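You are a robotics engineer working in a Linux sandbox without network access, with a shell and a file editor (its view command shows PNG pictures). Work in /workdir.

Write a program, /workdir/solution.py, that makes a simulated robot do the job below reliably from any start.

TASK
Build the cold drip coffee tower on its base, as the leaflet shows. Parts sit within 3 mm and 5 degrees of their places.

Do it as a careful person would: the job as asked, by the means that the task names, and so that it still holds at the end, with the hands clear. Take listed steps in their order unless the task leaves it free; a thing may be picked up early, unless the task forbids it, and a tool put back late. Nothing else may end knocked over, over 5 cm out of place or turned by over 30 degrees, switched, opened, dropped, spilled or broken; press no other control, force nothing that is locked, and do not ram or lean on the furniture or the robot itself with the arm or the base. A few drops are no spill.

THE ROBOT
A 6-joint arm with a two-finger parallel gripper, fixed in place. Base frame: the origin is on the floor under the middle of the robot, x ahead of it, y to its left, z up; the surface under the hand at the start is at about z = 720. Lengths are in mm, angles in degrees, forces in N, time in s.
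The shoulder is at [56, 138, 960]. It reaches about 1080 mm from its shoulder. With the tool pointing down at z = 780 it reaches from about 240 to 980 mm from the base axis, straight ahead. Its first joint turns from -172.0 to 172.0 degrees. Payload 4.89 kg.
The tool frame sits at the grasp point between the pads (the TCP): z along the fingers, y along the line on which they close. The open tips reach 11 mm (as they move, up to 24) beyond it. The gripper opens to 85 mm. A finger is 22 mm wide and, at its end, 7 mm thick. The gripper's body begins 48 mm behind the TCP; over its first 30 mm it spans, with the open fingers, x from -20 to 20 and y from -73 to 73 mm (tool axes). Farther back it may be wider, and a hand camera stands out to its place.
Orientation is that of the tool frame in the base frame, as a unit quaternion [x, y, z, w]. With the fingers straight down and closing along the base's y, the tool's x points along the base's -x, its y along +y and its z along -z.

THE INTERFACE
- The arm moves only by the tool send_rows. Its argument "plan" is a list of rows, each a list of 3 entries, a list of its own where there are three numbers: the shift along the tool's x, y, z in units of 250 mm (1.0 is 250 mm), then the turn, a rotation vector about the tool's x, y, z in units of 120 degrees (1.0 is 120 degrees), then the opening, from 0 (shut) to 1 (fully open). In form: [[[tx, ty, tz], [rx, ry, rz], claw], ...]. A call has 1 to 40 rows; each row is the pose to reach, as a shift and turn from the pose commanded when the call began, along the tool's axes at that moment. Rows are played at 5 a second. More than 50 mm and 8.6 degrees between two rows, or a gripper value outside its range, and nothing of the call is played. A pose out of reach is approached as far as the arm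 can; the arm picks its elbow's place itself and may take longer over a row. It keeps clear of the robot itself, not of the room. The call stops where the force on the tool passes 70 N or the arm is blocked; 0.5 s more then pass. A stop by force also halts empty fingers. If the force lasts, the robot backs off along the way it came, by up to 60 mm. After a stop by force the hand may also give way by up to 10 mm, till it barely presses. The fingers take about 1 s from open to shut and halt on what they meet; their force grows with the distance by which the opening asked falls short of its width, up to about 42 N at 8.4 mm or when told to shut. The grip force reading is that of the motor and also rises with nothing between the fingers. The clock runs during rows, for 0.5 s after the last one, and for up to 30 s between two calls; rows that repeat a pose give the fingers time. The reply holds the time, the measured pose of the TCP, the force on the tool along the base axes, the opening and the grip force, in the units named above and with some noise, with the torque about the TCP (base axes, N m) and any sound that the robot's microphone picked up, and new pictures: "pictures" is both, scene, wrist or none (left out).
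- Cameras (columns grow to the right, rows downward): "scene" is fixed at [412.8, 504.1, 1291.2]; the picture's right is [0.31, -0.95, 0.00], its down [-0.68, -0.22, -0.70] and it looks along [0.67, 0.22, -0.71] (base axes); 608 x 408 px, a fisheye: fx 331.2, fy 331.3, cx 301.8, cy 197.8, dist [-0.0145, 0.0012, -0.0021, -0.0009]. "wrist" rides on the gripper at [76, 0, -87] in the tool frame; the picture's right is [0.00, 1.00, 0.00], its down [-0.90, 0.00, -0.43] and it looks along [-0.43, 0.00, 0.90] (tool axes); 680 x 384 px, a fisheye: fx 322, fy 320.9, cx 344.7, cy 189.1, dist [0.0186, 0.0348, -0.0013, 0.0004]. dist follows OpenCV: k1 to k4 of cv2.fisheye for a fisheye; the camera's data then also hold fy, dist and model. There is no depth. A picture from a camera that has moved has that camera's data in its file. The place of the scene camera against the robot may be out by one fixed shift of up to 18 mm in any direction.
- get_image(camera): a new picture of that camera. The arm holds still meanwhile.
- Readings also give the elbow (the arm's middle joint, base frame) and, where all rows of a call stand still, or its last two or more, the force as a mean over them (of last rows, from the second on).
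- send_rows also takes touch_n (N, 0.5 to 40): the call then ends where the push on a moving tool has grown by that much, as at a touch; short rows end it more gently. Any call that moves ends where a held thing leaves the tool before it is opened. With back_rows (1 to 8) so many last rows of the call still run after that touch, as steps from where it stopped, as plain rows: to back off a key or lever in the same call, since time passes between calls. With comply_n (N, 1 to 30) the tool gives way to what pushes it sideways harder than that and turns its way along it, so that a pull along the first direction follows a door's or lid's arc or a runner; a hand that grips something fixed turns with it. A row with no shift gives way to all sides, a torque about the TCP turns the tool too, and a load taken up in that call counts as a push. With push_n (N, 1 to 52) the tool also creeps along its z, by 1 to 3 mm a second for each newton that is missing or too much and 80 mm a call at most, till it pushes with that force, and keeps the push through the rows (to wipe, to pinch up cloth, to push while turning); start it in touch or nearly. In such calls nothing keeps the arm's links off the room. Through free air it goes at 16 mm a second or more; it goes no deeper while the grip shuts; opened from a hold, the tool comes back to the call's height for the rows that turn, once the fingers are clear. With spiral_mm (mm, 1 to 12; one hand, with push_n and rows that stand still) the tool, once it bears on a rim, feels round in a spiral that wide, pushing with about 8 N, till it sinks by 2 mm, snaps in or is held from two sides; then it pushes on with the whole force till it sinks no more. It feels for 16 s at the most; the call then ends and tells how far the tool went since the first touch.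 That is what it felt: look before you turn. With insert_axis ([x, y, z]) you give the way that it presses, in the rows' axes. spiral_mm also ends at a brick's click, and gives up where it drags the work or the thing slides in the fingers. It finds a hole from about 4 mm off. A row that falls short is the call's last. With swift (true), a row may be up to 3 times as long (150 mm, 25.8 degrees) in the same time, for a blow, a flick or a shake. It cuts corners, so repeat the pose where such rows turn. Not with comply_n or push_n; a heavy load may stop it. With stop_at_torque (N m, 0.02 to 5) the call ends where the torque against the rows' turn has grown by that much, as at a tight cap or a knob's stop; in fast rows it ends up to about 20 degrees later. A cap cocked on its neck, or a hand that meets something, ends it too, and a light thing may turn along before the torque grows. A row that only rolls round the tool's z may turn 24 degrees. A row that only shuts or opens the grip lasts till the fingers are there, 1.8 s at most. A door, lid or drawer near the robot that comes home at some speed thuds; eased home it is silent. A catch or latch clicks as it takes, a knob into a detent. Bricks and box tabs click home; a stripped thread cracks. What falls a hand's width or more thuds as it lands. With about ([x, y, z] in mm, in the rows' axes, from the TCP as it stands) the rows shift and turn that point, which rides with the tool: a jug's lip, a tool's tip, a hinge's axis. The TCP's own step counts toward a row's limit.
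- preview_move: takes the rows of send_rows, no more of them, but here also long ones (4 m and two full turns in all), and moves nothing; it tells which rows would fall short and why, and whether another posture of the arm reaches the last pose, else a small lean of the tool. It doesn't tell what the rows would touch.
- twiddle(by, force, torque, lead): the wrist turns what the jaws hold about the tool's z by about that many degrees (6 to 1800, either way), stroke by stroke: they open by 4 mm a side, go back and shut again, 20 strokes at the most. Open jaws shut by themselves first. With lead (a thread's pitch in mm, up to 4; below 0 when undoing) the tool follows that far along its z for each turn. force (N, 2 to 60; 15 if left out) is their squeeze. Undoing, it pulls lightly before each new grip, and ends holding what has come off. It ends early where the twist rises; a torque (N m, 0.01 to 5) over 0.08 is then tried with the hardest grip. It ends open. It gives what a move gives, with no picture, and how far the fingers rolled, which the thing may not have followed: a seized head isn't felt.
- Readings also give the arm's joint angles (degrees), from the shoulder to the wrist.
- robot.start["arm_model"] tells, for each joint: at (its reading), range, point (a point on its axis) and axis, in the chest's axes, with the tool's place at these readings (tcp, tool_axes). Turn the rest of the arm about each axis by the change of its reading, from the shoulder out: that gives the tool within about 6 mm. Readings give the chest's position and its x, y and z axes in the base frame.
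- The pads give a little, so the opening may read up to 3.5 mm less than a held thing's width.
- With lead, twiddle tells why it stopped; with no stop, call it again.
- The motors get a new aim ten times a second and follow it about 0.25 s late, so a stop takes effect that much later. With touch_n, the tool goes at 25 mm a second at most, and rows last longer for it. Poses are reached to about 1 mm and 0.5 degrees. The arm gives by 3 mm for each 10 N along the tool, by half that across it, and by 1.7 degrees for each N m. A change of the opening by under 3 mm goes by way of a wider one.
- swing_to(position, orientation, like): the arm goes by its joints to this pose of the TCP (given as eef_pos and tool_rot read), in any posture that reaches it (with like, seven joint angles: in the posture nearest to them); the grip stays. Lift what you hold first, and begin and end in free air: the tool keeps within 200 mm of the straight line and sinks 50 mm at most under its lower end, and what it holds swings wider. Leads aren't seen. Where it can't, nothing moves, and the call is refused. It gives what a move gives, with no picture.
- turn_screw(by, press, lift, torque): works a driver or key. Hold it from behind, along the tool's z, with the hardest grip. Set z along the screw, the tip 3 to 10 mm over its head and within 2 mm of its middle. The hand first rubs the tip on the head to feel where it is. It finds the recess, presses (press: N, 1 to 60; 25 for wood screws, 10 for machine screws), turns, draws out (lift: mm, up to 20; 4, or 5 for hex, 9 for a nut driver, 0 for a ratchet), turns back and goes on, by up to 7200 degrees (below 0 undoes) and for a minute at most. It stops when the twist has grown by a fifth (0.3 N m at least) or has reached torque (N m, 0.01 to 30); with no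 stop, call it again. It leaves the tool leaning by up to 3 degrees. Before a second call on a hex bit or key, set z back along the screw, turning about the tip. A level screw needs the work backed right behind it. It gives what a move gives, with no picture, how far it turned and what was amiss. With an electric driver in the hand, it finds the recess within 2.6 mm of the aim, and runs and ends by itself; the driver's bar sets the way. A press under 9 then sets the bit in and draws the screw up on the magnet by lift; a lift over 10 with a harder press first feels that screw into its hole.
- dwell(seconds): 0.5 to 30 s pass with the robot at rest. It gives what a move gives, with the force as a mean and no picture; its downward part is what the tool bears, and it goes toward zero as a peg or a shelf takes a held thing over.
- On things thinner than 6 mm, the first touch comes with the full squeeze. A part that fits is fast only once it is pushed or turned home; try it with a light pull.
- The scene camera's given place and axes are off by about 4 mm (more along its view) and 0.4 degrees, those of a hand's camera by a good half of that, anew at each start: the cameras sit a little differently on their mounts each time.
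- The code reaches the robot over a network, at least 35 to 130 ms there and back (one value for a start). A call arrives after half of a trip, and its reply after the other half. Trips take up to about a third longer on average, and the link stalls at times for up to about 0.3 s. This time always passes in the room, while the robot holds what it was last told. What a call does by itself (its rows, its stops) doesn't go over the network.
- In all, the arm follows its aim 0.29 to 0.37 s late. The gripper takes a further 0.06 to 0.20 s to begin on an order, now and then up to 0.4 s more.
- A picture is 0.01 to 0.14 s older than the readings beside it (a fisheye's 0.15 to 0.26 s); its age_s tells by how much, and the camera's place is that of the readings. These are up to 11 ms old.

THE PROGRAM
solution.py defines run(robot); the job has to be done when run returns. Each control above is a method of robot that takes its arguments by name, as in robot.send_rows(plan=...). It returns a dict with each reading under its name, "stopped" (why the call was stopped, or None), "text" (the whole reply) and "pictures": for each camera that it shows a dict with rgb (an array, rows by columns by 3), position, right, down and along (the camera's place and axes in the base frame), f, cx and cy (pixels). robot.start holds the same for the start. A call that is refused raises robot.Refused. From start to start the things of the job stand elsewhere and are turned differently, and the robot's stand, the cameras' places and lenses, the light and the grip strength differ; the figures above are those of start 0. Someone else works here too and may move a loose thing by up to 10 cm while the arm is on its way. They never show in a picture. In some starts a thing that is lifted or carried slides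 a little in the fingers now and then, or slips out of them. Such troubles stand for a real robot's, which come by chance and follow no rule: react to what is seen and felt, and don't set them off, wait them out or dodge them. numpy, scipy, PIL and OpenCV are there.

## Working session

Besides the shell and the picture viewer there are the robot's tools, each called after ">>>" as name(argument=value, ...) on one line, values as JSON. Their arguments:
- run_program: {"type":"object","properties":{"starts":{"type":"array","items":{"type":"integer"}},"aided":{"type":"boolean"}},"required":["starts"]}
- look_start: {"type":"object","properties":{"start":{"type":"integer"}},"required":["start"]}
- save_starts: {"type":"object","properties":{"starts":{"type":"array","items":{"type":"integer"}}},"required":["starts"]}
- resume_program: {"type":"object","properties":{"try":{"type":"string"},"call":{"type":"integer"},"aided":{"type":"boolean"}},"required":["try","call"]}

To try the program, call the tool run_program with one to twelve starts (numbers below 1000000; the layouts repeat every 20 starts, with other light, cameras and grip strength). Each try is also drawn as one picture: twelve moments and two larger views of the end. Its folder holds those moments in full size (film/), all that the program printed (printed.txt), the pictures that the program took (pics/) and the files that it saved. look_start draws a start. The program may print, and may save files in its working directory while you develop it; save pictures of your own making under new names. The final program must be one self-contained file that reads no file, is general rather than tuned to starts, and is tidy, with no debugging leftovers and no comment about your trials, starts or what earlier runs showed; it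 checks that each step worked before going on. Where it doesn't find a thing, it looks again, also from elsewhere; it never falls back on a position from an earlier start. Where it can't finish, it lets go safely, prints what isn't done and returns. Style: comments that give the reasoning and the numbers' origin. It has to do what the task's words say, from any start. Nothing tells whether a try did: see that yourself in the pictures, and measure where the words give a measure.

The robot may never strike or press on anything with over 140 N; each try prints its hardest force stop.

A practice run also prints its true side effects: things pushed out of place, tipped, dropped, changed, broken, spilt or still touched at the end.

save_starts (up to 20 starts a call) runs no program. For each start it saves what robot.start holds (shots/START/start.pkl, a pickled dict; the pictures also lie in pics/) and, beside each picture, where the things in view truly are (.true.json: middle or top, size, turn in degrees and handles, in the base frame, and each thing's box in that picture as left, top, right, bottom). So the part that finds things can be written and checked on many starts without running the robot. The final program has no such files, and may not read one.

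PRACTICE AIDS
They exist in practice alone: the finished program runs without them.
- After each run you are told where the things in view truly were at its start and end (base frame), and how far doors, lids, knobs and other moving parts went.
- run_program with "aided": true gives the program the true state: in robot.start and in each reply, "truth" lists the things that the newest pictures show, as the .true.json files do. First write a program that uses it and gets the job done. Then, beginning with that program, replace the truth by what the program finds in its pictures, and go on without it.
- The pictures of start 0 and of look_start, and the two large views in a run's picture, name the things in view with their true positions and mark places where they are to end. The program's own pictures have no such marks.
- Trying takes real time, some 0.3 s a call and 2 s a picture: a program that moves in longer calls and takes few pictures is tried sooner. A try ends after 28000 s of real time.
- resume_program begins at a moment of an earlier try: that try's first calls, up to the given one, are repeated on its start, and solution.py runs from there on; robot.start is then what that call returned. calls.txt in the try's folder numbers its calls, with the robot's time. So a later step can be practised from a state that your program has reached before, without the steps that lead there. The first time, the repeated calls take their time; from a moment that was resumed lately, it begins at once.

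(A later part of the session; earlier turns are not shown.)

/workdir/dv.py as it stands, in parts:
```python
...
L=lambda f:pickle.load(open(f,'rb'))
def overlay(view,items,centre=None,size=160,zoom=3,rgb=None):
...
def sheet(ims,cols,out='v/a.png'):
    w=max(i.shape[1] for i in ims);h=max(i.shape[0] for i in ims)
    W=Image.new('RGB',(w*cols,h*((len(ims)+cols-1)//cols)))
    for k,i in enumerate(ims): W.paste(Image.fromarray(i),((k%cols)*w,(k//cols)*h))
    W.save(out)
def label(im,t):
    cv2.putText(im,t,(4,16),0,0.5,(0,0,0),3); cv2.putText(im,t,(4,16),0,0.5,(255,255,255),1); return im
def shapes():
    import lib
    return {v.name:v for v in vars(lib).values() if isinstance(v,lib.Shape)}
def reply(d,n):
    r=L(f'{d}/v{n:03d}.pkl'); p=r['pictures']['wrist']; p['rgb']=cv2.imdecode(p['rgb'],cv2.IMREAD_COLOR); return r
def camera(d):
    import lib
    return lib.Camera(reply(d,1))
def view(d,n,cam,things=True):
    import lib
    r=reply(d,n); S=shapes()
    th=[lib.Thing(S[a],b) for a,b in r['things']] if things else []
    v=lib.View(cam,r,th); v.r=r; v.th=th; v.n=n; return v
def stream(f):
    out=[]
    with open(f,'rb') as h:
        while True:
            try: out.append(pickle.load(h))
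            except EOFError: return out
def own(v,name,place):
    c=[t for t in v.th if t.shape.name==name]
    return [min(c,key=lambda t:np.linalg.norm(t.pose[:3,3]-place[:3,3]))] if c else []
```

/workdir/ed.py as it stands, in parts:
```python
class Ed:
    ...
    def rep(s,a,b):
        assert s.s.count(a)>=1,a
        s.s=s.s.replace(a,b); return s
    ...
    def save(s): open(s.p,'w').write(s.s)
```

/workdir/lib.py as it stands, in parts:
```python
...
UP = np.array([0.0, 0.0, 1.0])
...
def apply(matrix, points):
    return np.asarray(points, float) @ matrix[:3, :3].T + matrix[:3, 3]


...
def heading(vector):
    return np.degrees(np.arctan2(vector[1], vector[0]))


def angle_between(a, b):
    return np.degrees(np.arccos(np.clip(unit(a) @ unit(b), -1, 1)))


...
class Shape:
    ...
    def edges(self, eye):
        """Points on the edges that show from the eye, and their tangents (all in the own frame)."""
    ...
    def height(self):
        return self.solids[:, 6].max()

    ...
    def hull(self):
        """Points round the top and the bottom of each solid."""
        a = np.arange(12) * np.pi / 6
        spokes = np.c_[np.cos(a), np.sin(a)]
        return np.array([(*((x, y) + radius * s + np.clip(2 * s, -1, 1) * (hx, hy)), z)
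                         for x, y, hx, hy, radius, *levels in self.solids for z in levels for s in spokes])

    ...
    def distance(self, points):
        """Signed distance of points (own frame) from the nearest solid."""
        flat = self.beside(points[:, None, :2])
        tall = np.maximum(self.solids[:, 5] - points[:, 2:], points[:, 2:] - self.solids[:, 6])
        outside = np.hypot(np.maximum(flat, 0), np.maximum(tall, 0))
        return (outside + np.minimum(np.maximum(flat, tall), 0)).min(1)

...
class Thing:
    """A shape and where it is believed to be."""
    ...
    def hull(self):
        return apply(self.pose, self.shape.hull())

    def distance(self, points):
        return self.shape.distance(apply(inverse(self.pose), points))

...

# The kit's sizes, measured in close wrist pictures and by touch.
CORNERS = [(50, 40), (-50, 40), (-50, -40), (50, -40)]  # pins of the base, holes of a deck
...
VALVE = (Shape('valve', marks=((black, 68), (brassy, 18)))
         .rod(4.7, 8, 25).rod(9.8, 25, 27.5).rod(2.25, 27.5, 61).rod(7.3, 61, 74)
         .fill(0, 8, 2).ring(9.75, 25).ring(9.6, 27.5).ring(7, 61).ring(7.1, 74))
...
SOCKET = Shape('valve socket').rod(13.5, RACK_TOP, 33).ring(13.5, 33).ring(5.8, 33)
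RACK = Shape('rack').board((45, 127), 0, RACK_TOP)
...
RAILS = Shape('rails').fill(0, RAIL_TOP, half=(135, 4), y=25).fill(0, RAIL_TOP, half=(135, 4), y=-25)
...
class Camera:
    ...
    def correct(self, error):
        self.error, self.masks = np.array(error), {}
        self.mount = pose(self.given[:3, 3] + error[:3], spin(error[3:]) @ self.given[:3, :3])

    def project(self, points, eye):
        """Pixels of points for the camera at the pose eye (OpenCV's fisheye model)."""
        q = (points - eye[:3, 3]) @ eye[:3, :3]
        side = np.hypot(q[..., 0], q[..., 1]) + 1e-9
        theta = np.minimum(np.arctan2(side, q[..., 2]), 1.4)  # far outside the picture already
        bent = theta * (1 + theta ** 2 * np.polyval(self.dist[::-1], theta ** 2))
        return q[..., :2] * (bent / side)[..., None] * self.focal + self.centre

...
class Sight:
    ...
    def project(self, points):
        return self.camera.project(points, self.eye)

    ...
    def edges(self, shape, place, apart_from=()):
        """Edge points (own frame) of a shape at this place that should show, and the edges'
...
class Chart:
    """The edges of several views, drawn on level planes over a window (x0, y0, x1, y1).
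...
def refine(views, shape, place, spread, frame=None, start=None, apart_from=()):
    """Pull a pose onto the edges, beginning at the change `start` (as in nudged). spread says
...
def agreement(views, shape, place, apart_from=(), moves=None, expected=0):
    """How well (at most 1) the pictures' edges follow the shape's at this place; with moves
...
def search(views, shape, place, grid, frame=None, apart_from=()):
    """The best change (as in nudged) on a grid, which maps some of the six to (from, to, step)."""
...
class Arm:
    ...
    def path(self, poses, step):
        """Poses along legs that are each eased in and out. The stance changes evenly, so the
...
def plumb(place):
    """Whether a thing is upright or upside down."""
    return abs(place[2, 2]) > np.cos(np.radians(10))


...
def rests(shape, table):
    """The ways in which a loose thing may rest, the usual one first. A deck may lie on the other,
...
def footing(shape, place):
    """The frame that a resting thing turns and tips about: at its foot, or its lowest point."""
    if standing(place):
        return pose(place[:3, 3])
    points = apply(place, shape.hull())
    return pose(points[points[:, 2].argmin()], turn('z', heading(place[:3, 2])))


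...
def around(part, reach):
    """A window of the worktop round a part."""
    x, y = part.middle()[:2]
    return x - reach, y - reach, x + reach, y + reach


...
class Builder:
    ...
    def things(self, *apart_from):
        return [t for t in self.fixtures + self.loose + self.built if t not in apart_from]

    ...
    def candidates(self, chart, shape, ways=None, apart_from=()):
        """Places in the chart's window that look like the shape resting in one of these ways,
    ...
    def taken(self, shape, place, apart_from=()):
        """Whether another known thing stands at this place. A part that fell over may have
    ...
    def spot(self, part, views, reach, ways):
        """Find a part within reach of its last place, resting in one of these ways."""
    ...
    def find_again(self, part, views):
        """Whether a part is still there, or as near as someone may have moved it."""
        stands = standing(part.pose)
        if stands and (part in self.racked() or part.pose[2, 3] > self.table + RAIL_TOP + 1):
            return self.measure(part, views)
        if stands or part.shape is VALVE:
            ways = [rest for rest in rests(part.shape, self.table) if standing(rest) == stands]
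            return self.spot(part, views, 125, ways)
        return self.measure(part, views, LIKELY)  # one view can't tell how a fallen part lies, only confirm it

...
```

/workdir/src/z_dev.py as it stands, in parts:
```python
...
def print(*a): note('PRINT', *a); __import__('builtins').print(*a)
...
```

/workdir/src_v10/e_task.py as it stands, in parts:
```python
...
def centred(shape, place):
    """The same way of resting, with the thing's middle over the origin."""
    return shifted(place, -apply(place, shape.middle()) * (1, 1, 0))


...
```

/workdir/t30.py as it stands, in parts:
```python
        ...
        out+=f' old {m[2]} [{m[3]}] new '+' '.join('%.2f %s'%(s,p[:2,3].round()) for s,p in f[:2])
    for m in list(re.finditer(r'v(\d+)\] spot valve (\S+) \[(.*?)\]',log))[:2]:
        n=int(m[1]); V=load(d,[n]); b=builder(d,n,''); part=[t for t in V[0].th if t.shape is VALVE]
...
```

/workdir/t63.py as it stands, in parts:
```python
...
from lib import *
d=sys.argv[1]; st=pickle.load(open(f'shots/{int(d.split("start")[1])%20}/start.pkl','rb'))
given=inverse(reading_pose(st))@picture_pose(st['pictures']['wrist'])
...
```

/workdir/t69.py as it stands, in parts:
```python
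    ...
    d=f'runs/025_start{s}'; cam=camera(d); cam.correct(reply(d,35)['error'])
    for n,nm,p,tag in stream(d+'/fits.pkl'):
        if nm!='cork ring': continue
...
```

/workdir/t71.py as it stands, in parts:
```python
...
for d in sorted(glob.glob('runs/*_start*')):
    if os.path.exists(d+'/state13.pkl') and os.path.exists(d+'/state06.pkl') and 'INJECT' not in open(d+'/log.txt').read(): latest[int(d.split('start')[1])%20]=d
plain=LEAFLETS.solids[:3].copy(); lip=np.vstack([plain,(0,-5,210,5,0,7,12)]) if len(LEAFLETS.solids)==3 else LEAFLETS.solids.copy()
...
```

```bash
cd /workdir && cat > t72.py <<'E'
from dv import *
from lib import *
d='runs/033_start261'; cam=camera(d); cam.correct(reply(d,110)['error'])
F=[f for f in stream(d+'/fits.pkl') if f[1]=='valve']; ims=[]
for n in (109,110,111,112):
    v=view(d,n,cam); im=v.r['pictures']['wrist']['rgb'].copy()
    for f in [f for f in F if f[0]==n][-1:]:
        for u in v.project(apply(f[2],v.edges(VALVE,f[2],own(v,'valve',f[2]))[0])): cv2.circle(im,tuple(u.round().astype(int)),0,(0,255,0),-1)
    ims.append(label(im,str(n)))
sheet(ims,2)
E
python3 t72.py; grep -n "def rests" -A13 src/e_task.py; grep -n "def spot" -A22 src/e_task.py | grep -v "# DEV"; grep -n "def candidates" -A50 src/e_task.py | grep -v "# DEV"; grep -n "def guesses" -A62 src/e_task.py | grep -v "# DEV"
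```

```text
43:def rests(shape, table):
44-    """The ways in which a loose thing may rest, the usual one first. A deck may lie on the other,
45-    and a disc on its top. Either end of the valve or a post may lie on the rack. A post may reach up
46-    to the rack's pins or the base too, or stand aslant, wedged on a pin or leaning on its neighbours."""
47-    feet = {DECK: (RAIL_TOP, 0, RAIL_TOP + DECK.height()), VALVE: (),
48-            PALE_POST: (RACK_TOP, 0), DARK_POST: (RACK_TOP, 0)}.get(shape, (0,))
49-    levels = table + np.array([0] + [RACK_TOP] * (shape in PEGGED) + [BASE_TOP] * (shape in POSTS))
50-    aslant = [pose((table + RACK_TOP + 4) * UP, turn('y', lean)) for lean in (14, 28, 43, 60) if shape in POSTS]
51-    return ([pose((table + z) * UP) for z in feet] + [centred(shape, place) for place in aslant]
52-            + [lying(shape, LIES_ON[shape], pair) for pair in product(levels, repeat=2) if shape in LIES_ON]
53-            + [lying(shape, circles, (table, table)) for circles in LEANS_ON.get(shape, ())])
54-
55-
56-def turns(shape, rest):
546:    def spot(self, part, views, reach, ways):
547-        """Find a part within reach of its last place, resting in one of these ways."""
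548-        for score, place in self.candidates(Chart(views, around(part, reach), 1, 90), part.shape, ways, [part]):
549-            if not self.taken(part.shape, place, [part]):
552-                if score > SURE - 0.04:
553-                    part.pose = place
554-                    return True
555-                break
556-        return False
557-
558-    def racked(self):
559-        """The rack and all that stands on it."""
560-        parts = [t for t in self.loose if t.shape in PEGGED and standing(t.pose)]
561-        return [self.rack, self.socket] + [t for t in parts if self.rack.distance(t.pose[None, :3, 3])[0] < 3]
562-
563-    def relocate(self, thing):
564-        """Find the tower or the rack that a thing belongs to again, in case it was moved."""
565-        group = self.built if thing in self.built else self.racked()
566-        board = [t for t in group if t.shape in (BASE, DECK, RACK)][-1]
567-        views = self.look_down(board, 220, (70, -70))
568-        chart = Chart(views, around(board, 125), 1.5, 130)
358:    def candidates(self, chart, shape, ways=None, apart_from=()):
359-        """Places in the chart's window that look like the shape resting in one of these ways,
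360-        by default its usual one. Gives (agreement, pose), best first."""
361-        found, views = [], chart.views
362-        for rest in ways or rests(shape, self.table)[:1]:
363-            yaws = turns(shape, rest)
364-            if plumb(rest) or shape is VALVE:
365-                spread = (2, 2, 0, 0, 2 * (shape is VALVE), 3 * (len(yaws) > 1))
366-                for place in chart.matches(shape, rest, yaws, 8):
367-                    place = refine(views, shape, place, spread, footing(shape, place), None, apart_from)
368-                    found.append((agreement(views, shape, place, apart_from), place))
369-                continue
370-            # What has fallen over looks much the same turned round, so each sector of turns has its
371-            # say. Any straight edge passes for one of its sides: edges seen at first don't count.
372-            for sector in np.array_split(yaws, 6):
373-                for place in chart.matches(shape, rest, sector, 3):
374-                    place = fit_fallen(views, shape, place, apart_from)
375-                    score = agreement(views, shape, place, apart_from)
376-                    if score > FAINT:
377-                        score -= max(agreement(self.first_views, shape, place), 0)
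378-                        if shape in POSTS:  # a pin in plain sight is marked 0.7
379-                            score += 0.3 * (chart.marked(shape, place) - 0.7)
380-                            score -= 0.15 * self.floats(shape, place, apart_from)
381-                        found.append((score, place))
382-        return sorted(found, key=lambda entry: -entry[0])
383-
384-    def floats(self, shape, place, apart_from):
385-        """Whether a fallen post is sunk in the table, or has a half that rests on nothing known.
386-        A steep one may be held by its foot alone."""
387-        halves = np.split(apply(place, np.outer(np.linspace(0, 100, 26), UP)), 2)[:2 - standing(place, 40)]
388-        gaps = [min(half[:, 2].min() - self.table, *(t.distance(half).min() for t in self.things(*apart_from)))
389-                for half in halves]
390-        return max(gaps) > shape.girth() + 2.5 or apply(place, shape.hull())[:, 2].min() < self.table - 2
391-
392-    def taken(self, shape, place, apart_from=()):
393-        """Whether another known thing stands at this place. A part that fell over may have
394-        pushed a light one aside, so a fifth of it may reach into that one's old place; the tower
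395-        gives no way, though."""
396-        if standing(place, 10):
397-            core, others = place[:3, 3] + np.outer(np.arange(3, 40, 6), UP), self.things(self.rails, *apart_from)
398-            others = [t for t in others if not (t is self.rack and shape in POSTS)]  # its pins go into them
399-            return any(t.distance(core).min() < 1 for t in others)
400-        axis = np.outer(np.arange(3, shape.height(), 3), UP)
401-        core, flesh = apply(place, axis), -shape.distance(axis)
402-        # A pump head may be mistaken for the valve, but for nothing else.
403-        others = [t for t in self.things(*apart_from) if t.shape is not PUMP or shape is VALVE]
404-        return (any((t.distance(core) < 1).mean() > 0.2 * (shape is not VALVE) for t in others)
405-                or any((t.distance(core) < flesh - 8).any() for t in self.built))
406-
407-    def take_stock(self):
408-        """Find everything, with more views from elsewhere as long as something is missing."""
581:    def guesses(self, part):
582-        """Places where a lost part may be: round its last one, and then wherever the worktop
583-        shows something like it that was not there at first."""
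584-        shape, known = part.shape, [t for t in self.things() if t.shape not in (RACK, LEAFLETS)]
585-        for turned in (None, 0, -12, 12):
586-            if turned is None:
587-                chart = Chart(self.look_down(part, 260, ALL_ROUND), around(part, 200), 1.5, 90)
588-            else:
589-                chart = Chart(self.survey(turned), WORKTOP, 2.5, 90)
590-                for view, earlier in zip(chart.views, self.first_views):
591-                    view.keep_news(earlier, known, self.table)
592-            found = self.candidates(chart, shape, rests(shape, self.table))
594-            least = LIKELY if turned is None else FAINT
595-            found = [Thing(shape, place) for score, place in found if score > least and not self.taken(shape, place)]
596-            for _ in range(3):
597-                if found:
598-                    yield found[0].pose
599-                    found = [t for t in found if np.linalg.norm(t.middle() - found[0].middle()) > 30]
600-
601-    def seek(self, part):
602-        """Find a lost part: on the rack if it came from there or was going there, else by a close
603-        look at each guess."""
604-        ways, last = rests(part.shape, self.table), part.middle()
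605-        part.pose = self.socket.pose @ pose(IN_SOCKET) if part.shape is VALVE else self.origin
606-        if part in self.racked() and self.measure(part, self.relocate(part)):
607-            return
608-        part.pose = shifted(ways[0], last * (1, 1, 0))
609-        self.loose.remove(part)
610-        try:
611-            for part.pose in self.guesses(part):
612-                with suppress(Setback):
613-                    views = self.look_down(part, 170, ALL_ROUND)
614-                    if self.spot(part, views, 40, ways):
615-                        break
616-            else:
617-                raise Stuck(f'the {part.shape.name} is nowhere to be seen')
618-        finally:
619-            self.loose.append(part)
620-        # It may have pushed its neighbours, or someone has moved them.
621-        for other in self.loose[:-1] + [t for t in self.fixtures if t.shape is PUMP]:
622-            if other.distance(part.hull()).min() < 90 and not self.measure(other, views):
623-                self.find_again(other, views)
624-
625-    # ---- taking
626-
627-    def best_of(self, tools, width, apart_from=()):
628-        """Of poses to come down on, the one with most room, as (room, pose). 12 mm are room
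629-        enough; then the one with the wrist nearest to the middle of its roll is best. Reach is
630-        kept spare for the corrections that closer looks will bring."""
631-        tools = sorted(tools, key=lambda t: abs(self.arm.stance(t)[6]))
632-        best = (-np.inf, tools[0])
633-        for tool in tools:
634-            for heights in (0, HOVER), np.arange(0, HOVER + FINE, FINE):  # the ends alone rule most out
635-                way = [shifted(tool, height * UP) for height in heights]
636-                gap = self.arm.room(way, width, self.things(*apart_from), self.table, spare=5)
637-                if gap <= best[0] + 1:
638-                    break
639-            else:
640-                best = gap, tool
641-            if gap >= 12:
642-                break
643-        return best
```

View /workdir/v/a.png

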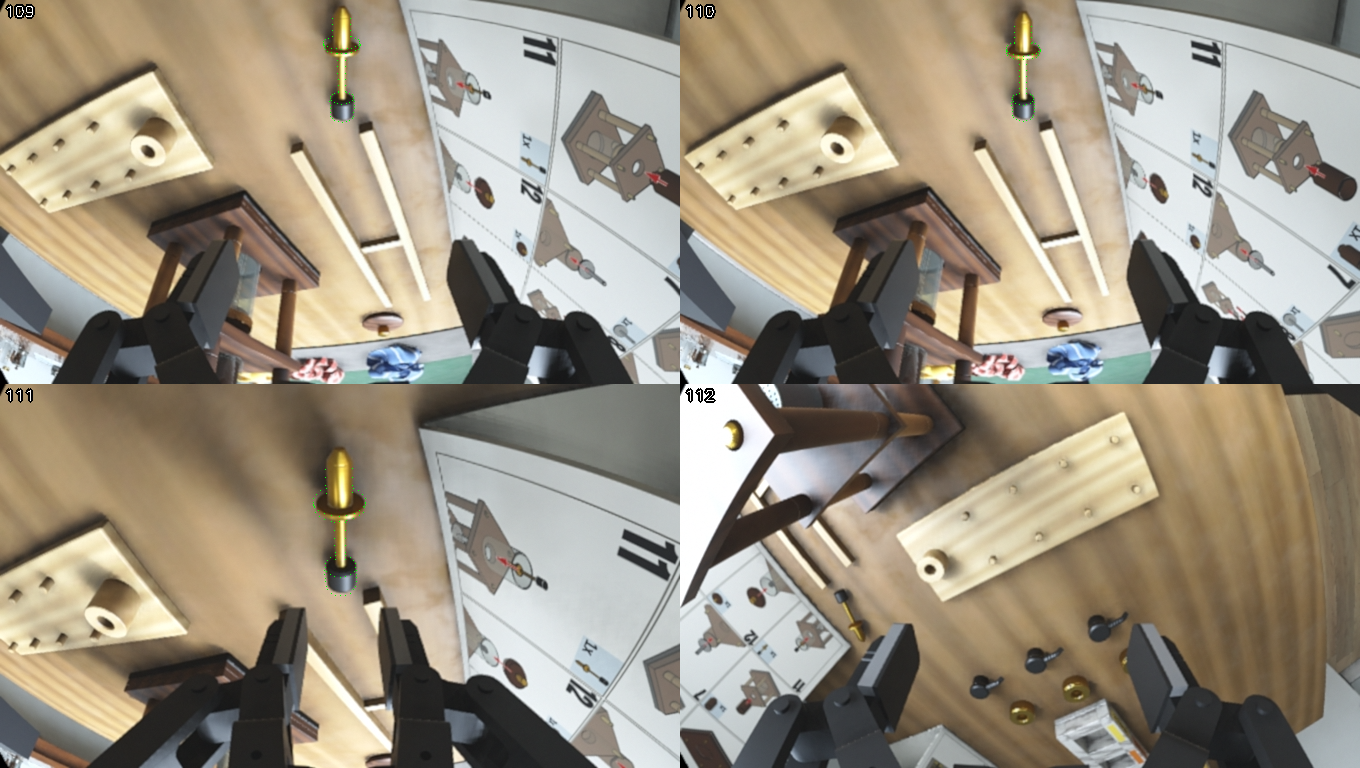

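```bash
cd /workdir && grep -n "^SURE\|^FAINT\|^LIKELY\|SURE, " src/*.py | head; cat > t73.py <<'E'
from dv import *
from lib import *
import os,re
S=shapes()
class R: pass
def trial(d,n):
    st=L(f'{d}/state15.pkl'); r=R(); r.start=L(f'shots/{int(d.split("start")[1])%20}/start.pkl'); b=Builder(r); b.table=st['table']
    for k in ('fixtures','loose','built'): setattr(b,k,[Thing(S[a],p) for a,p in st[k]])
    b.rack=[t for t in b.fixtures if t.shape is RACK][0]; b.rails=[t for t in b.fixtures if t.shape is RAILS][0]
    cam=camera(d); cam.correct(st['error']); v=view(d,n,cam); part=[t for t in v.th if t.shape is VALVE][0]
    b.loose=[t for t in b.loose if t.shape is not VALVE]+[part]
    ch=Chart([v],around(part,60),1,90); o=[]
    for rest in rests(VALVE,b.table):
        s,p=b.candidates(ch,VALVE,[rest],[part])[0]; o.append(f'{s:.2f}')
    print(d[5:],n,' '.join(o),'near',round(min(t.distance(part.hull()).min() for t in b.things(part))),flush=True)
trial('runs/033_start261',110)
for d in sorted(glob.glob('runs/033_*')+glob.glob('runs/029_*')):
    m=re.search(r'v(\d+)\] spot valve',open(d+'/log.txt').read())
    if m and os.path.exists(d+'/state15.pkl'):
        try: trial(d,int(m[1]))
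        except Exception as e: print(d,repr(e))
E
python3 t73.py; grep -h "^valve" runs/02[1-9]*/printed.txt runs/03*/printed.txt | sort | uniq -c
```

```text
src/e_task.py:246:FAINT, LIKELY, SURE = 0.2, 0.3, 0.42
033_start261 110 0.65 0.35 0.30 0.46 near 23
029_start131 109 0.40 0.24 0.54 0.34 near -5
029_start134 109 0.52 0.48 0.52 0.37 near 26
029_start142 112 0.64 0.35 0.53 0.36 near 29
029_start228 112 0.43 0.42 0.30 0.28 near 0
033_start247 112 0.68 0.37 0.40 0.58 near 10
033_start253 115 0.58 0.34 0.49 0.57 near 21
033_start256 112 0.38 0.33 0.49 0.39 near 12
033_start258 121 0.62 0.33 0.30 0.54 near 6
033_start259 115 0.51 0.44 0.42 0.46 near 5
033_start261 109 0.65 0.37 0.32 0.62 near 18
033_start262 115 0.63 0.35 0.54 0.58 near 29
033_start268 115 0.46 0.34 0.38 0.39 near 2
      1 valve: it is not where it was; trying again
      5 valve: it slipped out of the fingers; trying again
      1 valve: the fingers did not close on it; trying again
```

```bash
cd /workdir && sed -n '/def matches/,/^def nudged/p' src/c_vision.py; sed -n '/^def turns/,/^def fit_fallen/p' src/e_task.py; sed -n '/^def settle/,/^def agreement/p' src/c_vision.py;  sed -n '/^def follow/,/^def calibrate/p' src/c_vision.py; sed -n '/def measure/,/def spot/p' src/e_task.py | grep -v "# DEV"; sed -n '/^def flat_grips/,/^class Seat/p' src/e_task.py; cat > t74.py <<'E'
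from dv import *
from lib import *
import os,re
S=shapes()
class R: pass
def setup(d,n):
    st=L(f'{d}/state15.pkl'); r=R(); r.start=L(f'shots/{int(d.split("start")[1])%20}/start.pkl'); b=Builder(r); b.table=st['table']
    for k in ('fixtures','loose','built'): setattr(b,k,[Thing(S[a],p) for a,p in st[k]])
    b.rack=[t for t in b.fixtures if t.shape is RACK][0]; b.rails=[t for t in b.fixtures if t.shape is RAILS][0]; b.socket=[t for t in b.fixtures if t.shape is SOCKET][0]; b.base=b.built[0]
    cam=camera(d); cam.correct(st['error']); v=view(d,n,cam); part=[t for t in v.th if t.shape is VALVE][0]
    b.loose=[t for t in b.loose if t.shape is not VALVE]+[part]
    return b,v,part
def cases(pat):
    yield 'runs/033_start261',110
    for d in sorted(sum((glob.glob(p) for p in pat),[])):
        if not os.path.exists(d+'/state15.pkl'): continue
        m=re.search(r'v(\d+)\] spot valve',open(d+'/log.txt').read().split('STEP 15')[1])
        if m and os.path.exists(f'{d}/v{int(m[1]):03d}.pkl'): yield d,int(m[1])
if __name__=='__main__':
  for d,n in cases(['runs/033_*','runs/029_*']):
    b,v,part=setup(d,n); ch=Chart([v],around(part,125),1,90); o=[]
    for rest in rests(VALVE,b.table):
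        c=b.candidates(ch,VALVE,[rest],[part]); s,p=c[0]
        q=p
        for _ in range(2): q=refine([v],VALVE,q,(2,2,0,0,2,3),footing(VALVE,q),None,[part])
        o.append(f"{s:.2f}{'T' if b.taken(VALVE,p,[part]) else ' '}>{agreement([v],VALVE,q,[part]):.2f}({angle_between(q[:3,2],UP):.0f})")
    print(d[5:],n,'  '.join(o),flush=True)
E
python3 t74.py
```

```text
    def matches(self, shape, rest, yaws, count):
        """The best places, 25 mm apart or more, for a shape that rests in the pose `rest`
        but for a level shift and a turn by one of the yaws."""
        points, tangents = shape.edges(apply(inverse(rest), rest[:3, 3] + 5000 * UP))
        points, tangents = apply(rest, points), tangents @ rest[:3, :3].T
        level = np.abs(tangents[:, 2]) < 0.7
        points, tangents = points[level], tangents[level]
        heights = np.round(points[:, 2] / 3) * 3  # near heights share a plane
        marks = [(apply(rest, z * UP), colour) for colour, z in shape.marks]
        size = len(self.ys), len(self.xs)
        best, best_yaw = np.full(size, -1, np.float32), np.zeros(size)
        for yaw in yaws:
            cells = (points @ turn('z', yaw).T)[:, :2] / self.step
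            phase = -np.exp(2j * np.radians(heading(tangents.T) + yaw))
            total = 0
            for z in np.unique(heights):
                kernel, here = np.zeros(size, np.complex64), heights == z
                for corner in ((0, 0), (0, 1), (1, 0), (1, 1)):
                    cell = np.floor(cells[here]).astype(int) + corner
                    np.add.at(kernel, (cell[:, 1], cell[:, 0]), (1 - np.abs(cells[here] - cell)).prod(1) * phase[here])
                total = total + self.spectrum(z) * np.conj(fft2(kernel))
            score = ifft2(total).real
            for at, colour in marks:
                cell = np.round((turn('z', yaw) @ at)[1::-1] / self.step).astype(int)
                score *= np.roll(self.share(colour, at[2]), -cell, (0, 1))
            best_yaw[score > best] = yaw
            best = np.maximum(best, score)
        x, y = np.meshgrid(self.xs, self.ys)
        best[(x < self.window[0]) | (y < self.window[1]) | (x > self.window[2]) | (y > self.window[3])] = 0
        places = []
        while len(places) < count and best.max() > 0:
            k = np.unravel_index(best.argmax(), size)
            places.append(pose((x[k], y[k], 0), turn('z', best_yaw[k])) @ rest)
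            best[np.hypot(x - x[k], y - y[k]) < 25] = 0
        return places


def nudged(place, change, frame):
def turns(shape, rest):
    """The turns about the vertical that make a resting thing look different."""
    if shape in (BASE, DECK, RACK):
        return np.arange(-90, 90, 2)
    if shape is FULL_RACK:
        return np.arange(0, 360, 1.5)
    return np.arange(0, 360, 6) if shape is PUMP or not plumb(rest) else (0,)


def footing(shape, place):
    """The frame that a resting thing turns and tips about: at its foot, or its lowest point."""
    if standing(place):
        return pose(place[:3, 3])
    points = apply(place, shape.hull())
    return pose(points[points[:, 2].argmin()], turn('z', heading(place[:3, 2])))


def fit_fallen(views, shape, place, apart_from):
def settle(misfits, x, reach, worth):
    """Gauss-Newton steps on x, which counts in units of its prior spread; outliers fade out.
    Neighbouring points share their errors, so all weigh as `worth` points good to 0.3 pixels."""
    for _ in range(3):
        error = misfits(x)
        slopes = np.array([misfits(x + d) - error for d in 1e-3 * np.eye(len(x))]) / 1e-3
        weighted = slopes * worth / max(len(error), worth) / 0.3 ** 2 / (1 + (error / (0.3 * reach)) ** 2)
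        x = x - np.linalg.solve(weighted @ slopes.T + np.eye(len(x)), weighted @ error + x)
    return x


def refine(views, shape, place, spread, frame=None, start=None, apart_from=()):
    """Pull a pose onto the edges, beginning at the change `start` (as in nudged). spread says
    how far the pose may be out, along and about the axes of the frame, by default its own."""
    frame = place if frame is None else frame
    free = np.flatnonzero(spread)
    scale = np.diag(spread)[free]

    def fitted(x):
        # Light and background shift an outline by some 0.2 mm in or out; that is no sign of depth.
        swell = 1 + x[-1] * 0.2 / shape.girth()
        return nudged(place, x[:-1] @ scale, frame) @ np.diag([swell, swell, 1, 1])

    x = np.append(np.zeros(len(free)) if start is None else start[free] / np.take(spread, free), 0)
    for reach in (3, 2, 1.5):
        found = sightings(views, shape, nudged(place, x[:-1] @ scale, frame), reach, apart_from)
        x = settle(lambda x: misfit(found, fitted(x)), x, reach, 40)
    return nudged(place, x[:-1] @ scale, frame)


def agreement(views, shape, place, apart_from=(), moves=None, expected=0):
def follow(views, thing, place, frame, small, large, grid):
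    """Fit a thing that is most likely within the small spread of this place, but may have
    been shifted by the large one. Gives the agreement and the pose."""
    start = search(views, thing.shape, place, grid, frame, [thing])
    fits = [refine(views, thing.shape, place, small, frame, None, [thing]),
            refine(views, thing.shape, place, large, frame, start, [thing])]
    # A shift must not win merely by hiding the edges that fit worst.
    expected = sum(len(view.edges(thing.shape, fits[0], [thing])[0]) for view in views)
    kept, moved = (agreement(views, thing.shape, fit, [thing], None, expected) for fit in fits)
    note_follow(views, thing, place, frame, fits, kept, moved)  # DEV
    return (moved, fits[1]) if moved > kept + 0.08 else (kept, fits[0])


def calibrate(camera, views, things):
    def measure(self, thing, views, least=SURE):
        """Fit a thing closely; False, and no change, if the pictures don't show it there."""
        pinned = thing in self.built and any(t.shape is DECK for t in self.built[self.built.index(thing):])
        leans = thing.shape in PEGGED and standing(thing.pose) and not pinned  # a deck holds its posts upright
        tips, spins = leans or not standing(thing.pose), len(turns(thing.shape, thing.pose)) > 1
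        grid = {k: (-4, 4, 1) for k in (0, 1)} | {k: (-8, 8, 2) for k in (3, 4) if leans}
        small, large = (1, 1, 0, 0.2 * leans, 0.2 * tips, spins), (1.5, 1.5, 0, 3 * leans, 3 * tips, 2 * spins)
        if thing.shape in POSTS and not standing(thing.pose, 10):  # what it rests on is only a guess
            small = large = (2, 2, 3, 2 * leans, 3, 2)
        score, fit = follow(views, thing, thing.pose, footing(thing.shape, thing.pose), small, large, grid)
        if score >= SURE:
            thing.pose = fit
        return score >= least

    def spot(self, part, views, reach, ways):
def flat_grips(part):
    """Ways to take a lying part that stays lying: across it, or else by its two ends. A shallow
    grip keeps the fingers above a board that it lies on or has rolled against."""
    (width, tip, bite), length = LYING_GRIPS[part.shape], part.shape.height()
    ways = [(width, along, 0, 0, depth) for depth in ((12, 3.5) if part.shape in ACROSS else (12,))
            for along in ACROSS.get(part.shape, [tip + bite])]
    if part.shape is VALVE:
        ways += [(9.4, 11, 0, 0, 12)]  # by its needle
        ways += [(length, length / 2, 90, aside, 12) for aside in (0, 4, -4)]
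    for pitch, (width, along, yaw, aside, depth), flip in product((0, -20, 20, -35, 35), ways, (0, 180)):
        if not (pitch and aside):
            yield width, lying_tools(part, width, along, yaw + flip, pitch, aside, depth)


class Seat:
033_start261 110 0.65 >0.65(93)  0.35 >0.34(77)  0.30 >0.29(105)  0.46 >0.45(92)
029_start131 109 0.40T>0.41(96)  0.26 >0.26(86)  0.54 >0.55(101)  0.35 >0.33(95)
029_start134 109 0.52 >0.53(99)  0.48 >0.48(87)  0.52 >0.53(100)  0.37 >0.38(92)
029_start142 112 0.64 >0.64(94)  0.35 >0.38(79)  0.53 >0.54(100)  0.36 >0.57(98)
029_start228 112 0.43 >0.43(92)  0.42 >0.42(80)  0.30 >0.31(104)  0.28 >0.29(92)
033_start247 112 0.68 >0.68(94)  0.37 >0.44(88)  0.40 >0.68(94)  0.58 >0.58(93)
033_start253 115 0.58 >0.58(93)  0.40T>0.51(91)  0.49 >0.50(97)  0.57 >0.57(96)
033_start256 112 0.38 >0.38(94)  0.33 >0.32(80)  0.49 >0.61(94)  0.39 >0.50(93)
033_start258 121 0.62 >0.62(93)  0.33 >0.32(80)  0.30 >0.33(101)  0.54 >0.54(93)
033_start259 115 0.51 >0.51(90)  0.44 >0.50(90)  0.42 >0.42(103)  0.46 >0.40(103)
033_start261 109 0.65 >0.65(93)  0.37 >0.44(84)  0.32 >0.33(104)  0.62 >0.62(96)
033_start262 115 0.63 >0.64(93)  0.35 >0.35(80)  0.54 >0.54(99)  0.58 >0.57(94)
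033_start268 115 0.46 >0.47(95)  0.34 >0.30(85)  0.38 >0.38(102)  0.39 >0.38(94)
```

```bash
cd /workdir && sed -i "s/cam=camera(d); cam.correct(st\['error'\]); v=view/cam=Camera(st['start']); cam.correct(st['error']); v=view/" t74.py && grep -n "STATE\['start'\]" src/z_dev.py | tail -2; python3 - <<'E'
from t74 import *
for n in (109,110):
    b,v,part=setup('runs/033_start261',n); ch=Chart([v],around(part,125),1,90)
    for s,p in b.candidates(ch,VALVE,rests(VALVE,b.table),[part])[:5]: print(n,round(s,2),p[:3,3],round(heading(p[:3,2])),round(angle_between(p[:3,2],UP)),b.taken(VALVE,p,[part]),[(t.shape.name,round(t.distance(apply(p,np.outer(np.arange(3,75,3),UP))).min())) for t in b.fixtures])
E
```

```text
142:        STATE['start'] = {k: st[k] for k in ('eef_pos', 'tool_rot', 'width', 'chest position', 'arm_model')}
143:        STATE['start']['pictures'] = {'wrist': {k: v for k, v in st['pictures']['wrist'].items() if k != 'rgb'}}Traceback (most recent call last):
  File "<stdin>", line 3, in <module>
  File "/workdir/t74.py", line 10, in setup
    cam=Camera(st['start']); cam.correct(st['error']); v=view(d,n,cam); part=[t for t in v.th if t.shape is VALVE][0]
  File "/workdir/lib.py", line 291, in __init__
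    self.dist, self.size = picture['dist'], picture['rgb'].shape[:2]
                                            ~~~~~~~^^^^^^^
KeyError: 'rgb'
```

```bash
cd /workdir && sed -i "s/cam=Camera(st\['start'\]);/st['start']['pictures']['wrist']['rgb']=np.zeros((384,680,3)); cam=Camera(st['start']);/" t74.py; python3 - <<'E'
from t74 import *
for n in (109,110):
    b,v,part=setup('runs/033_start261',n); ch=Chart([v],around(part,125),1,90)
    for s,p in b.candidates(ch,VALVE,rests(VALVE,b.table),[part])[:5]: print(n,round(s,2),p[:3,3],round(heading(p[:3,2])),round(angle_between(p[:3,2],UP)),b.taken(VALVE,p,[part]),[(t.shape.name,round(t.distance(apply(p,np.outer(np.arange(3,75,3),UP))).min())) for t in b.fixtures])
print(VALVE.height(),VALVE.solids)
E
```

```text
109 0.49 [538.78 552.67 741.02] -65 93 False [('valve socket', 122), ('rack', 112), ('rails', 28), ('leaflets', 27), ('pump head', 145), ('pump head', 275), ('pump head', 204)]
109 0.43 [535.18 544.86 730.45] -59 92 False [('valve socket', 122), ('rack', 111), ('rails', 23), ('leaflets', 32), ('pump head', 143), ('pump head', 270), ('pump head', 199)]
109 0.36 [541.91 545.65 726.4 ] -65 83 False [('valve socket', 121), ('rack', 110), ('rails', 22), ('leaflets', 27), ('pump head', 149), ('pump head', 276), ('pump head', 206)]
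109 0.32 [535.94 543.77 742.81] -59 102 False [('valve socket', 122), ('rack', 111), ('rails', 23), ('leaflets', 34), ('pump head', 144), ('pump head', 270), ('pump head', 200)]
109 0.22 [477.16 444.42 748.89] -130 107 True [('valve socket', -9), ('rack', -2), ('rails', 82), ('leaflets', 147), ('pump head', 154), ('pump head', 169), ('pump head', 153)]
110 0.61 [539.58 551.16 742.38] -65 96 False [('valve socket', 122), ('rack', 111), ('rails', 27), ('leaflets', 28), ('pump head', 146), ('pump head', 275), ('pump head', 204)]
110 0.53 [539.31 546.53 731.07] -63 93 False [('valve socket', 122), ('rack', 110), ('rails', 23), ('leaflets', 28), ('pump head', 147), ('pump head', 274), ('pump head', 203)]
110 0.38 [541.19 547.57 725.56] -65 81 False [('valve socket', 121), ('rack', 110), ('rails', 24), ('leaflets', 26), ('pump head', 148), ('pump head', 276), ('pump head', 205)]
110 0.32 [536.05 544.25 742.36] -60 102 False [('valve socket', 122), ('rack', 111), ('rails', 23), ('leaflets', 34), ('pump head', 144), ('pump head', 270), ('pump head', 200)]
110 0.29 [463.8  441.28 741.93] -156 95 False [('valve socket', 5), ('rack', 6), ('rails', 95), ('leaflets', 158), ('pump head', 145), ('pump head', 129), ('pump head', 119)]
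74.0 [[ 0.    0.    0.    0.    4.7   8.   25.  ]
 [ 0.    0.    0.    0.    9.8  25.   27.5 ]
 [ 0.    0.    0.    0.    2.25 27.5  61.  ]
 [ 0.    0.    0.    0.    7.3  61.   74.  ]
 [ 0.    0.    0.    0.    2.    0.    8.  ]]
```

```bash
cd /workdir && cp lib.py lib_old.py && python3 - <<'E'
from ed import Ed
e=Ed('src/e_task.py')
e.rep("""        return np.arange(0, 360, 1.5)
""","""        return np.arange(0, 360, 1.5)
    if shape is VALVE and not plumb(rest):  # half a step must leave its far end within the stem's radius
        return np.arange(0, 360, 3)
""")
e.rep("""            return self.spot(part, views, 125, ways)
""","""            # One view can't tell how high the valve lies; clear of all else, it is on the table.
            alone = not stands and all(t.distance(part.hull()).min() > 4 for t in self.things(part))
            return self.spot(part, views, 125, ways[:1] if alone else ways)
""")
e.save()
E
./build.sh final; cat > t75.py <<'E'
from t74 import *
import lib
new=lib.turns
def old(shape,rest): return np.arange(0,360,6) if shape is VALVE and not plumb(rest) else new(shape,rest)
C=list(cases(['runs/033_*','runs/029_*','runs/013_*','runs/014_*','runs/022_*','runs/024_*']))[int(sys.argv[1])::2]
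for d,n in C:
    try: b,v,part=setup(d,n)
    except Exception as e: print(d,repr(e)); continue
    near=min(t.distance(part.hull()).min() for t in b.things(part)); o=[]
    ch=Chart([v],around(part,125),1,90)
    for f,w in ((old,4),(new,1 if near>4 else 4)):
        lib.turns=f
        c=[(s,p) for s,p in b.candidates(ch,VALVE,rests(VALVE,b.table)[:w],[part]) if not b.taken(VALVE,p,[part])]
        s,p=c[0]; o.append(f"{s:.2f} collar {apply(p,26*UP)[2]-b.table:4.1f} knob {apply(p,68*UP)[2]-b.table:4.1f}")
    print(f'{d[5:]:13s} near {near:3.0f} ',' -> '.join(o),flush=True)
E
(timeout 200 python3 t75.py 0 > o0.txt 2>&1 & timeout 200 python3 t75.py 1 > o1.txt 2>&1; wait); sort o0.txt o1.txt
```

```text
013_start60   near  59  0.67 collar  9.8 knob  8.5 -> 0.67 collar  9.8 knob  8.5
013_start61   near  18  0.64 collar  9.8 knob  7.6 -> 0.64 collar  9.8 knob  7.6
013_start62   near  29  0.62 collar  9.8 knob  7.4 -> 0.63 collar  9.8 knob  7.5
013_start63   near  -1  0.53 collar  9.8 knob  7.4 -> 0.53 collar  9.8 knob  7.2
013_start64   near  56  0.65 collar  9.8 knob  8.1 -> 0.65 collar  9.8 knob  8.1
013_start66   near  30  0.59 collar  9.7 knob 10.7 -> 0.57 collar  9.8 knob  7.7
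013_start67   near  10  0.66 collar  9.8 knob  7.3 -> 0.66 collar  9.8 knob  7.3
014_start70   near  -3  0.54 collar  9.7 knob 17.0 -> 0.54 collar  9.7 knob 17.0
014_start72   near  36  0.49 collar  9.7 knob 11.4 -> 0.48 collar  9.8 knob  8.4
014_start73   near  21  0.56 collar  9.8 knob  7.4 -> 0.56 collar  9.8 knob  7.4
022_start112  near  36  0.46 collar  9.8 knob  8.4 -> 0.46 collar  9.8 knob  8.2
022_start116  near  12  0.53 collar 13.5 knob  8.0 -> 0.63 collar  9.8 knob  7.4
022_start117  near   2  0.57 collar  9.7 knob  9.6 -> 0.66 collar  9.8 knob  7.1
022_start118  near   6  0.61 collar  9.8 knob  7.7 -> 0.61 collar  9.8 knob  7.7
022_start119  near   5  0.53 collar  9.8 knob  8.9 -> 0.53 collar  9.8 knob  8.9
029_start131  near  -5  0.41 collar 19.8 knob 16.3 -> 0.62 collar 19.9 knob  8.6
029_start134  near  26  0.54 collar  9.8 knob  5.0 -> 0.53 collar  9.8 knob  4.8
029_start142  near  29  0.64 collar  9.8 knob  7.0 -> 0.64 collar  9.8 knob  6.9
029_start228  near  -0  0.43 collar  9.8 knob  7.9 -> 0.42 collar  9.7 knob 16.9
033_start247  near  10  0.68 collar  9.8 knob  7.0 -> 0.68 collar  9.8 knob  7.1
033_start253  near  21  0.58 collar  9.8 knob  7.6 -> 0.58 collar  9.8 knob  7.7
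033_start256  near  12  0.51 collar 13.9 knob  8.1 -> 0.61 collar  9.8 knob  7.3
033_start258  near   6  0.62 collar  9.8 knob  7.6 -> 0.62 collar  9.8 knob  7.6
033_start259  near   5  0.51 collar  9.7 knob  9.2 -> 0.51 collar  9.7 knob  9.2
033_start261  near  18  0.49 collar 19.8 knob 17.8 -> 0.65 collar  9.8 knob  7.7
033_start261  near  23  0.61 collar 19.8 knob 15.7 -> 0.65 collar  9.8 knob  7.6
033_start262  near  29  0.64 collar  9.8 knob  7.8 -> 0.64 collar  9.8 knob  7.9
033_start268  near   2  0.46 collar  9.8 knob  6.6 -> 0.46 collar  9.8 knob  6.6
runs/014_start68 IndexError('list index out of range')
runs/014_start69 IndexError('list index out of range')
```

```bash
cd /workdir && sed -n '/^def centred/,/^def flat/p' src/e_task.py; for d in 014_start70 029_start131 029_start228; do echo == $d; awk '/STEP/{p=/valve/} p' runs/$d/log.txt | sed -E 's/ +/ /g' | cut -c1-130 | head -9; done; python3 - <<'E'
from t74 import *
ims=[]
for d,n in cases(['runs/014_start70','runs/029_start131','runs/029_start228','runs/013_start63']):
    if '261' in d: continue
    b,v,part=setup(d,n); ch=Chart([v],around(part,125),1,90); o=[]
    for rest in rests(VALVE,b.table)+[centred(VALVE,part.pose)]:
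        s,p=b.candidates(ch,VALVE,[rest],[part])[0]; o.append(f"{s:.2f}{'T' if b.taken(VALVE,p,[part]) else ''} c{apply(p,26*UP)[2]-b.table:.0f} k{apply(p,68*UP)[2]-b.table:.0f}")
    print(d,o); ims.append(label(overlay(v,[(VALVE,p,[part])],size=160,zoom=2.5),d[5:]))
sheet(ims,4)
E
```

```text
def centred(shape, place):
    """The same way of resting, with the thing's middle over the origin."""
    return shifted(place, -apply(place, shape.middle()) * (1, 1, 0))


def lying(shape, circles, levels):
    """A part fallen over toward x, with two of its circles resting at these levels."""
    (z1, r1), (z2, r2) = circles
    slope = np.arctan2(r2 - r1, z2 - z1) + np.arcsin((levels[1] - levels[0]) / np.hypot(r2 - r1, z2 - z1))
    height = levels[0] + r1 * np.cos(slope) - z1 * np.sin(slope)
    return centred(shape, pose(height * UP, turn('y', 90 - np.degrees(slope))))


def flat(shape):
== 014_start70
[423 v108] STEP 15 valve t 818.10
[423 v108] take valve [496.2 647.7 730. ] yaw,pitch [18.6 0. ] open 17.40 room 2.14
[426 v109] spot valve 0.54 [496.4 646.4 725.1] tilt 79.92 
[426 v109] take valve [496.4 646.4 725.1] yaw,pitch [18.2 0. ] open 17.40 room 1.08
[429 v110] spot valve 0.55 [496.6 646.2 725.5] tilt 80.84 
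[431 v111] fit valve 1 0.52 moved [-0.2 0.4 -0. ] [-0. 0.1 0.2] 
[431 v111] fit valve 2 0.55 moved [ 0.1 -0. 0. ] [ 0. -0. 0.] 
[434 v111] grip 9.40 26.90 miss [0.8 0.5 0. ] F [-0.3, 0.0, 0.5]
[435 v111] put 43.35 [-26.4 -13.1]
== 029_start131
[428 v108] STEP 15 valve t 779.20
[428 v108] take valve [539.4 674.4 731.1] yaw,pitch [31. 0.] open 30.50 room 27.82
[431 v109] spot valve 0.41 [542.3 673. 742. ] tilt 94.77 
[431 v109] take valve [542.3 673. 742. ] yaw,pitch [35. 0.] open 30.50 room 30.46
[434 v110] spot valve 0.59 [541.5 672.9 747. ] tilt 105.68 
[434 v110] take valve [541.5 672.9 747. ] yaw,pitch [34. 0.] open 30.50 room 27.09
[437 v111] spot valve 0.62 [541.8 672.8 746.9] tilt 105.58 
[439 v112] fit valve 1 0.63 moved [ 0.6 -0.5 -0. ] [ 0. -0. 0.4] 
[439 v112] fit valve 2 0.65 moved [-0.2 0. 0.1] [-0. 0. -0.] 
== 029_start228
[452 v111] STEP 15 valve t 839.30
[452 v111] take valve [223. 441. 730.9] yaw,pitch [-28.4 -35. ] open 85 room 6.36
[455 v112] spot valve 0.43 [220.1 442.2 731. ] tilt 92.60 
[457 v113] fit valve 1 0.39 moved [-0. -0.1 0.1] [ 0.3 -0.1 0.2] 
[457 v113] fit valve 2 0.43 moved [ 0. -0. 0.] [ 0.1 -0. -0. ] 
[460 v113] grip 73.20 43.80 miss [0.2 0. 0.7] F [-0.1, 0.3, -0.2]
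[461 v113] put 26.85 [-73.4 -35. ]
[464 v114] hold 0.58 [ 0.2 0.5 -0.1 -0.4 0. 0. ] w 73.20 
[466 v114] down 3 [0. 0.] short 0.21 at [0.3 0.1] F [-0.8, 0.3, 1.1] True
runs/013_start63 ['0.53 c10 k7', '0.36 c10 k13', '0.47 c17 k8', '0.31 c20 k17', '0.53 c9 k7']
runs/014_start70 ['0.45 c10 k8', '0.54 c10 k17', '0.40 c19 k9', '0.34 c20 k18', '0.48 c10 k9']
runs/029_start131 ['0.36T c10 k8', '0.23 c10 k15', '0.62 c20 k9', '0.35 c20 k19', '0.55T c10 k4']
runs/029_start228 ['0.40 c10 k8', '0.42 c10 k17', '0.27 c19 k9', '0.29 c20 k18', '0.35 c10 k7']
```

View /workdir/v/a.png

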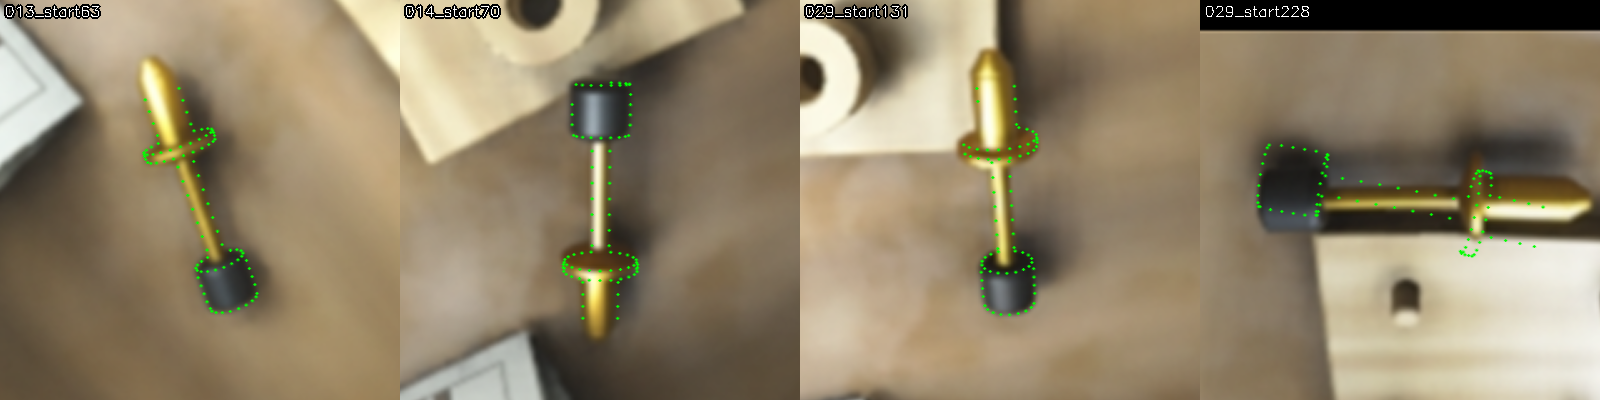

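```bash
cd /workdir && python3 - <<'E'
from t74 import *
import lib
new=lib.turns
G={'even':np.arange(0,360,6),'odd':np.arange(3,360,6),'fine':np.arange(0,360,3)}
ims=[]
D=[d for d in glob.glob('runs/0[1-3]*_start*') if int(d.split('start')[1])%20==8]
for d,n in cases(D):
    if '261' in d: continue
    try: b,v,part=setup(d,n)
    except Exception as e: print(d,repr(e)); continue
    ch=Chart([v],around(part,125),1,90)
    for name,g in G.items():
        lib.turns=lambda s,r:g if s is VALVE else new(s,r)
        o=[]
        for rest in rests(VALVE,b.table)[:2]:
            s,p=b.candidates(ch,VALVE,[rest],[part])[0]; o.append((s,p))
        print(d,name,[f"{s:.2f}{'T' if b.taken(VALVE,p,[part]) else ''} yaw {heading(p[:3,2]):.1f} mid {apply(p,37*UP).round(1)}" for s,p in o])
        s,p=max(o,key=lambda e:e[0]); ims.append(label(overlay(v,[(VALVE,p,[part])],size=150,zoom=2),d[5:]+name))
sheet(ims,6)
E
```

```text
runs/014_start68 IndexError('list index out of range')
runs/018_start88 even ['0.48 yaw -119.0 mid [205.5 407.6 729.3]', '0.30 yaw -115.8 mid [205.4 406.4 731. ]']
runs/018_start88 odd ['0.48 yaw -118.9 mid [205.6 407.6 729.4]', '0.43 yaw -110.3 mid [204.1 408.9 731.5]']
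runs/018_start88 fine ['0.48 yaw -119.0 mid [205.5 407.6 729.3]', '0.30 yaw -115.8 mid [205.4 406.4 731. ]']
runs/029_start228 even ['0.43 yaw -115.6 mid [204.1 408.8 729.3]', '0.41 yaw -123.2 mid [203.5 410.3 730.9]']
runs/029_start228 odd ['0.40 yaw -116.7 mid [203.6 409.1 729.2]', '0.42 yaw -126.4 mid [202.7 410.2 731.6]']
runs/029_start228 fine ['0.40 yaw -116.7 mid [203.6 409.1 729.2]', '0.42 yaw -126.4 mid [202.7 410.2 731.6]']
runs/033_start268 even ['0.46 yaw -114.5 mid [202.9 408.9 729. ]', '0.41 yaw -109.5 mid [204.  409.  731.4]']
runs/033_start268 odd ['0.46 yaw -114.4 mid [202.9 408.9 729. ]', '0.41 yaw -110.1 mid [204.  409.2 731.1]']
runs/033_start268 fine ['0.46 yaw -114.5 mid [202.9 408.9 729. ]', '0.41 yaw -109.5 mid [204.  409.  731.4]']
```

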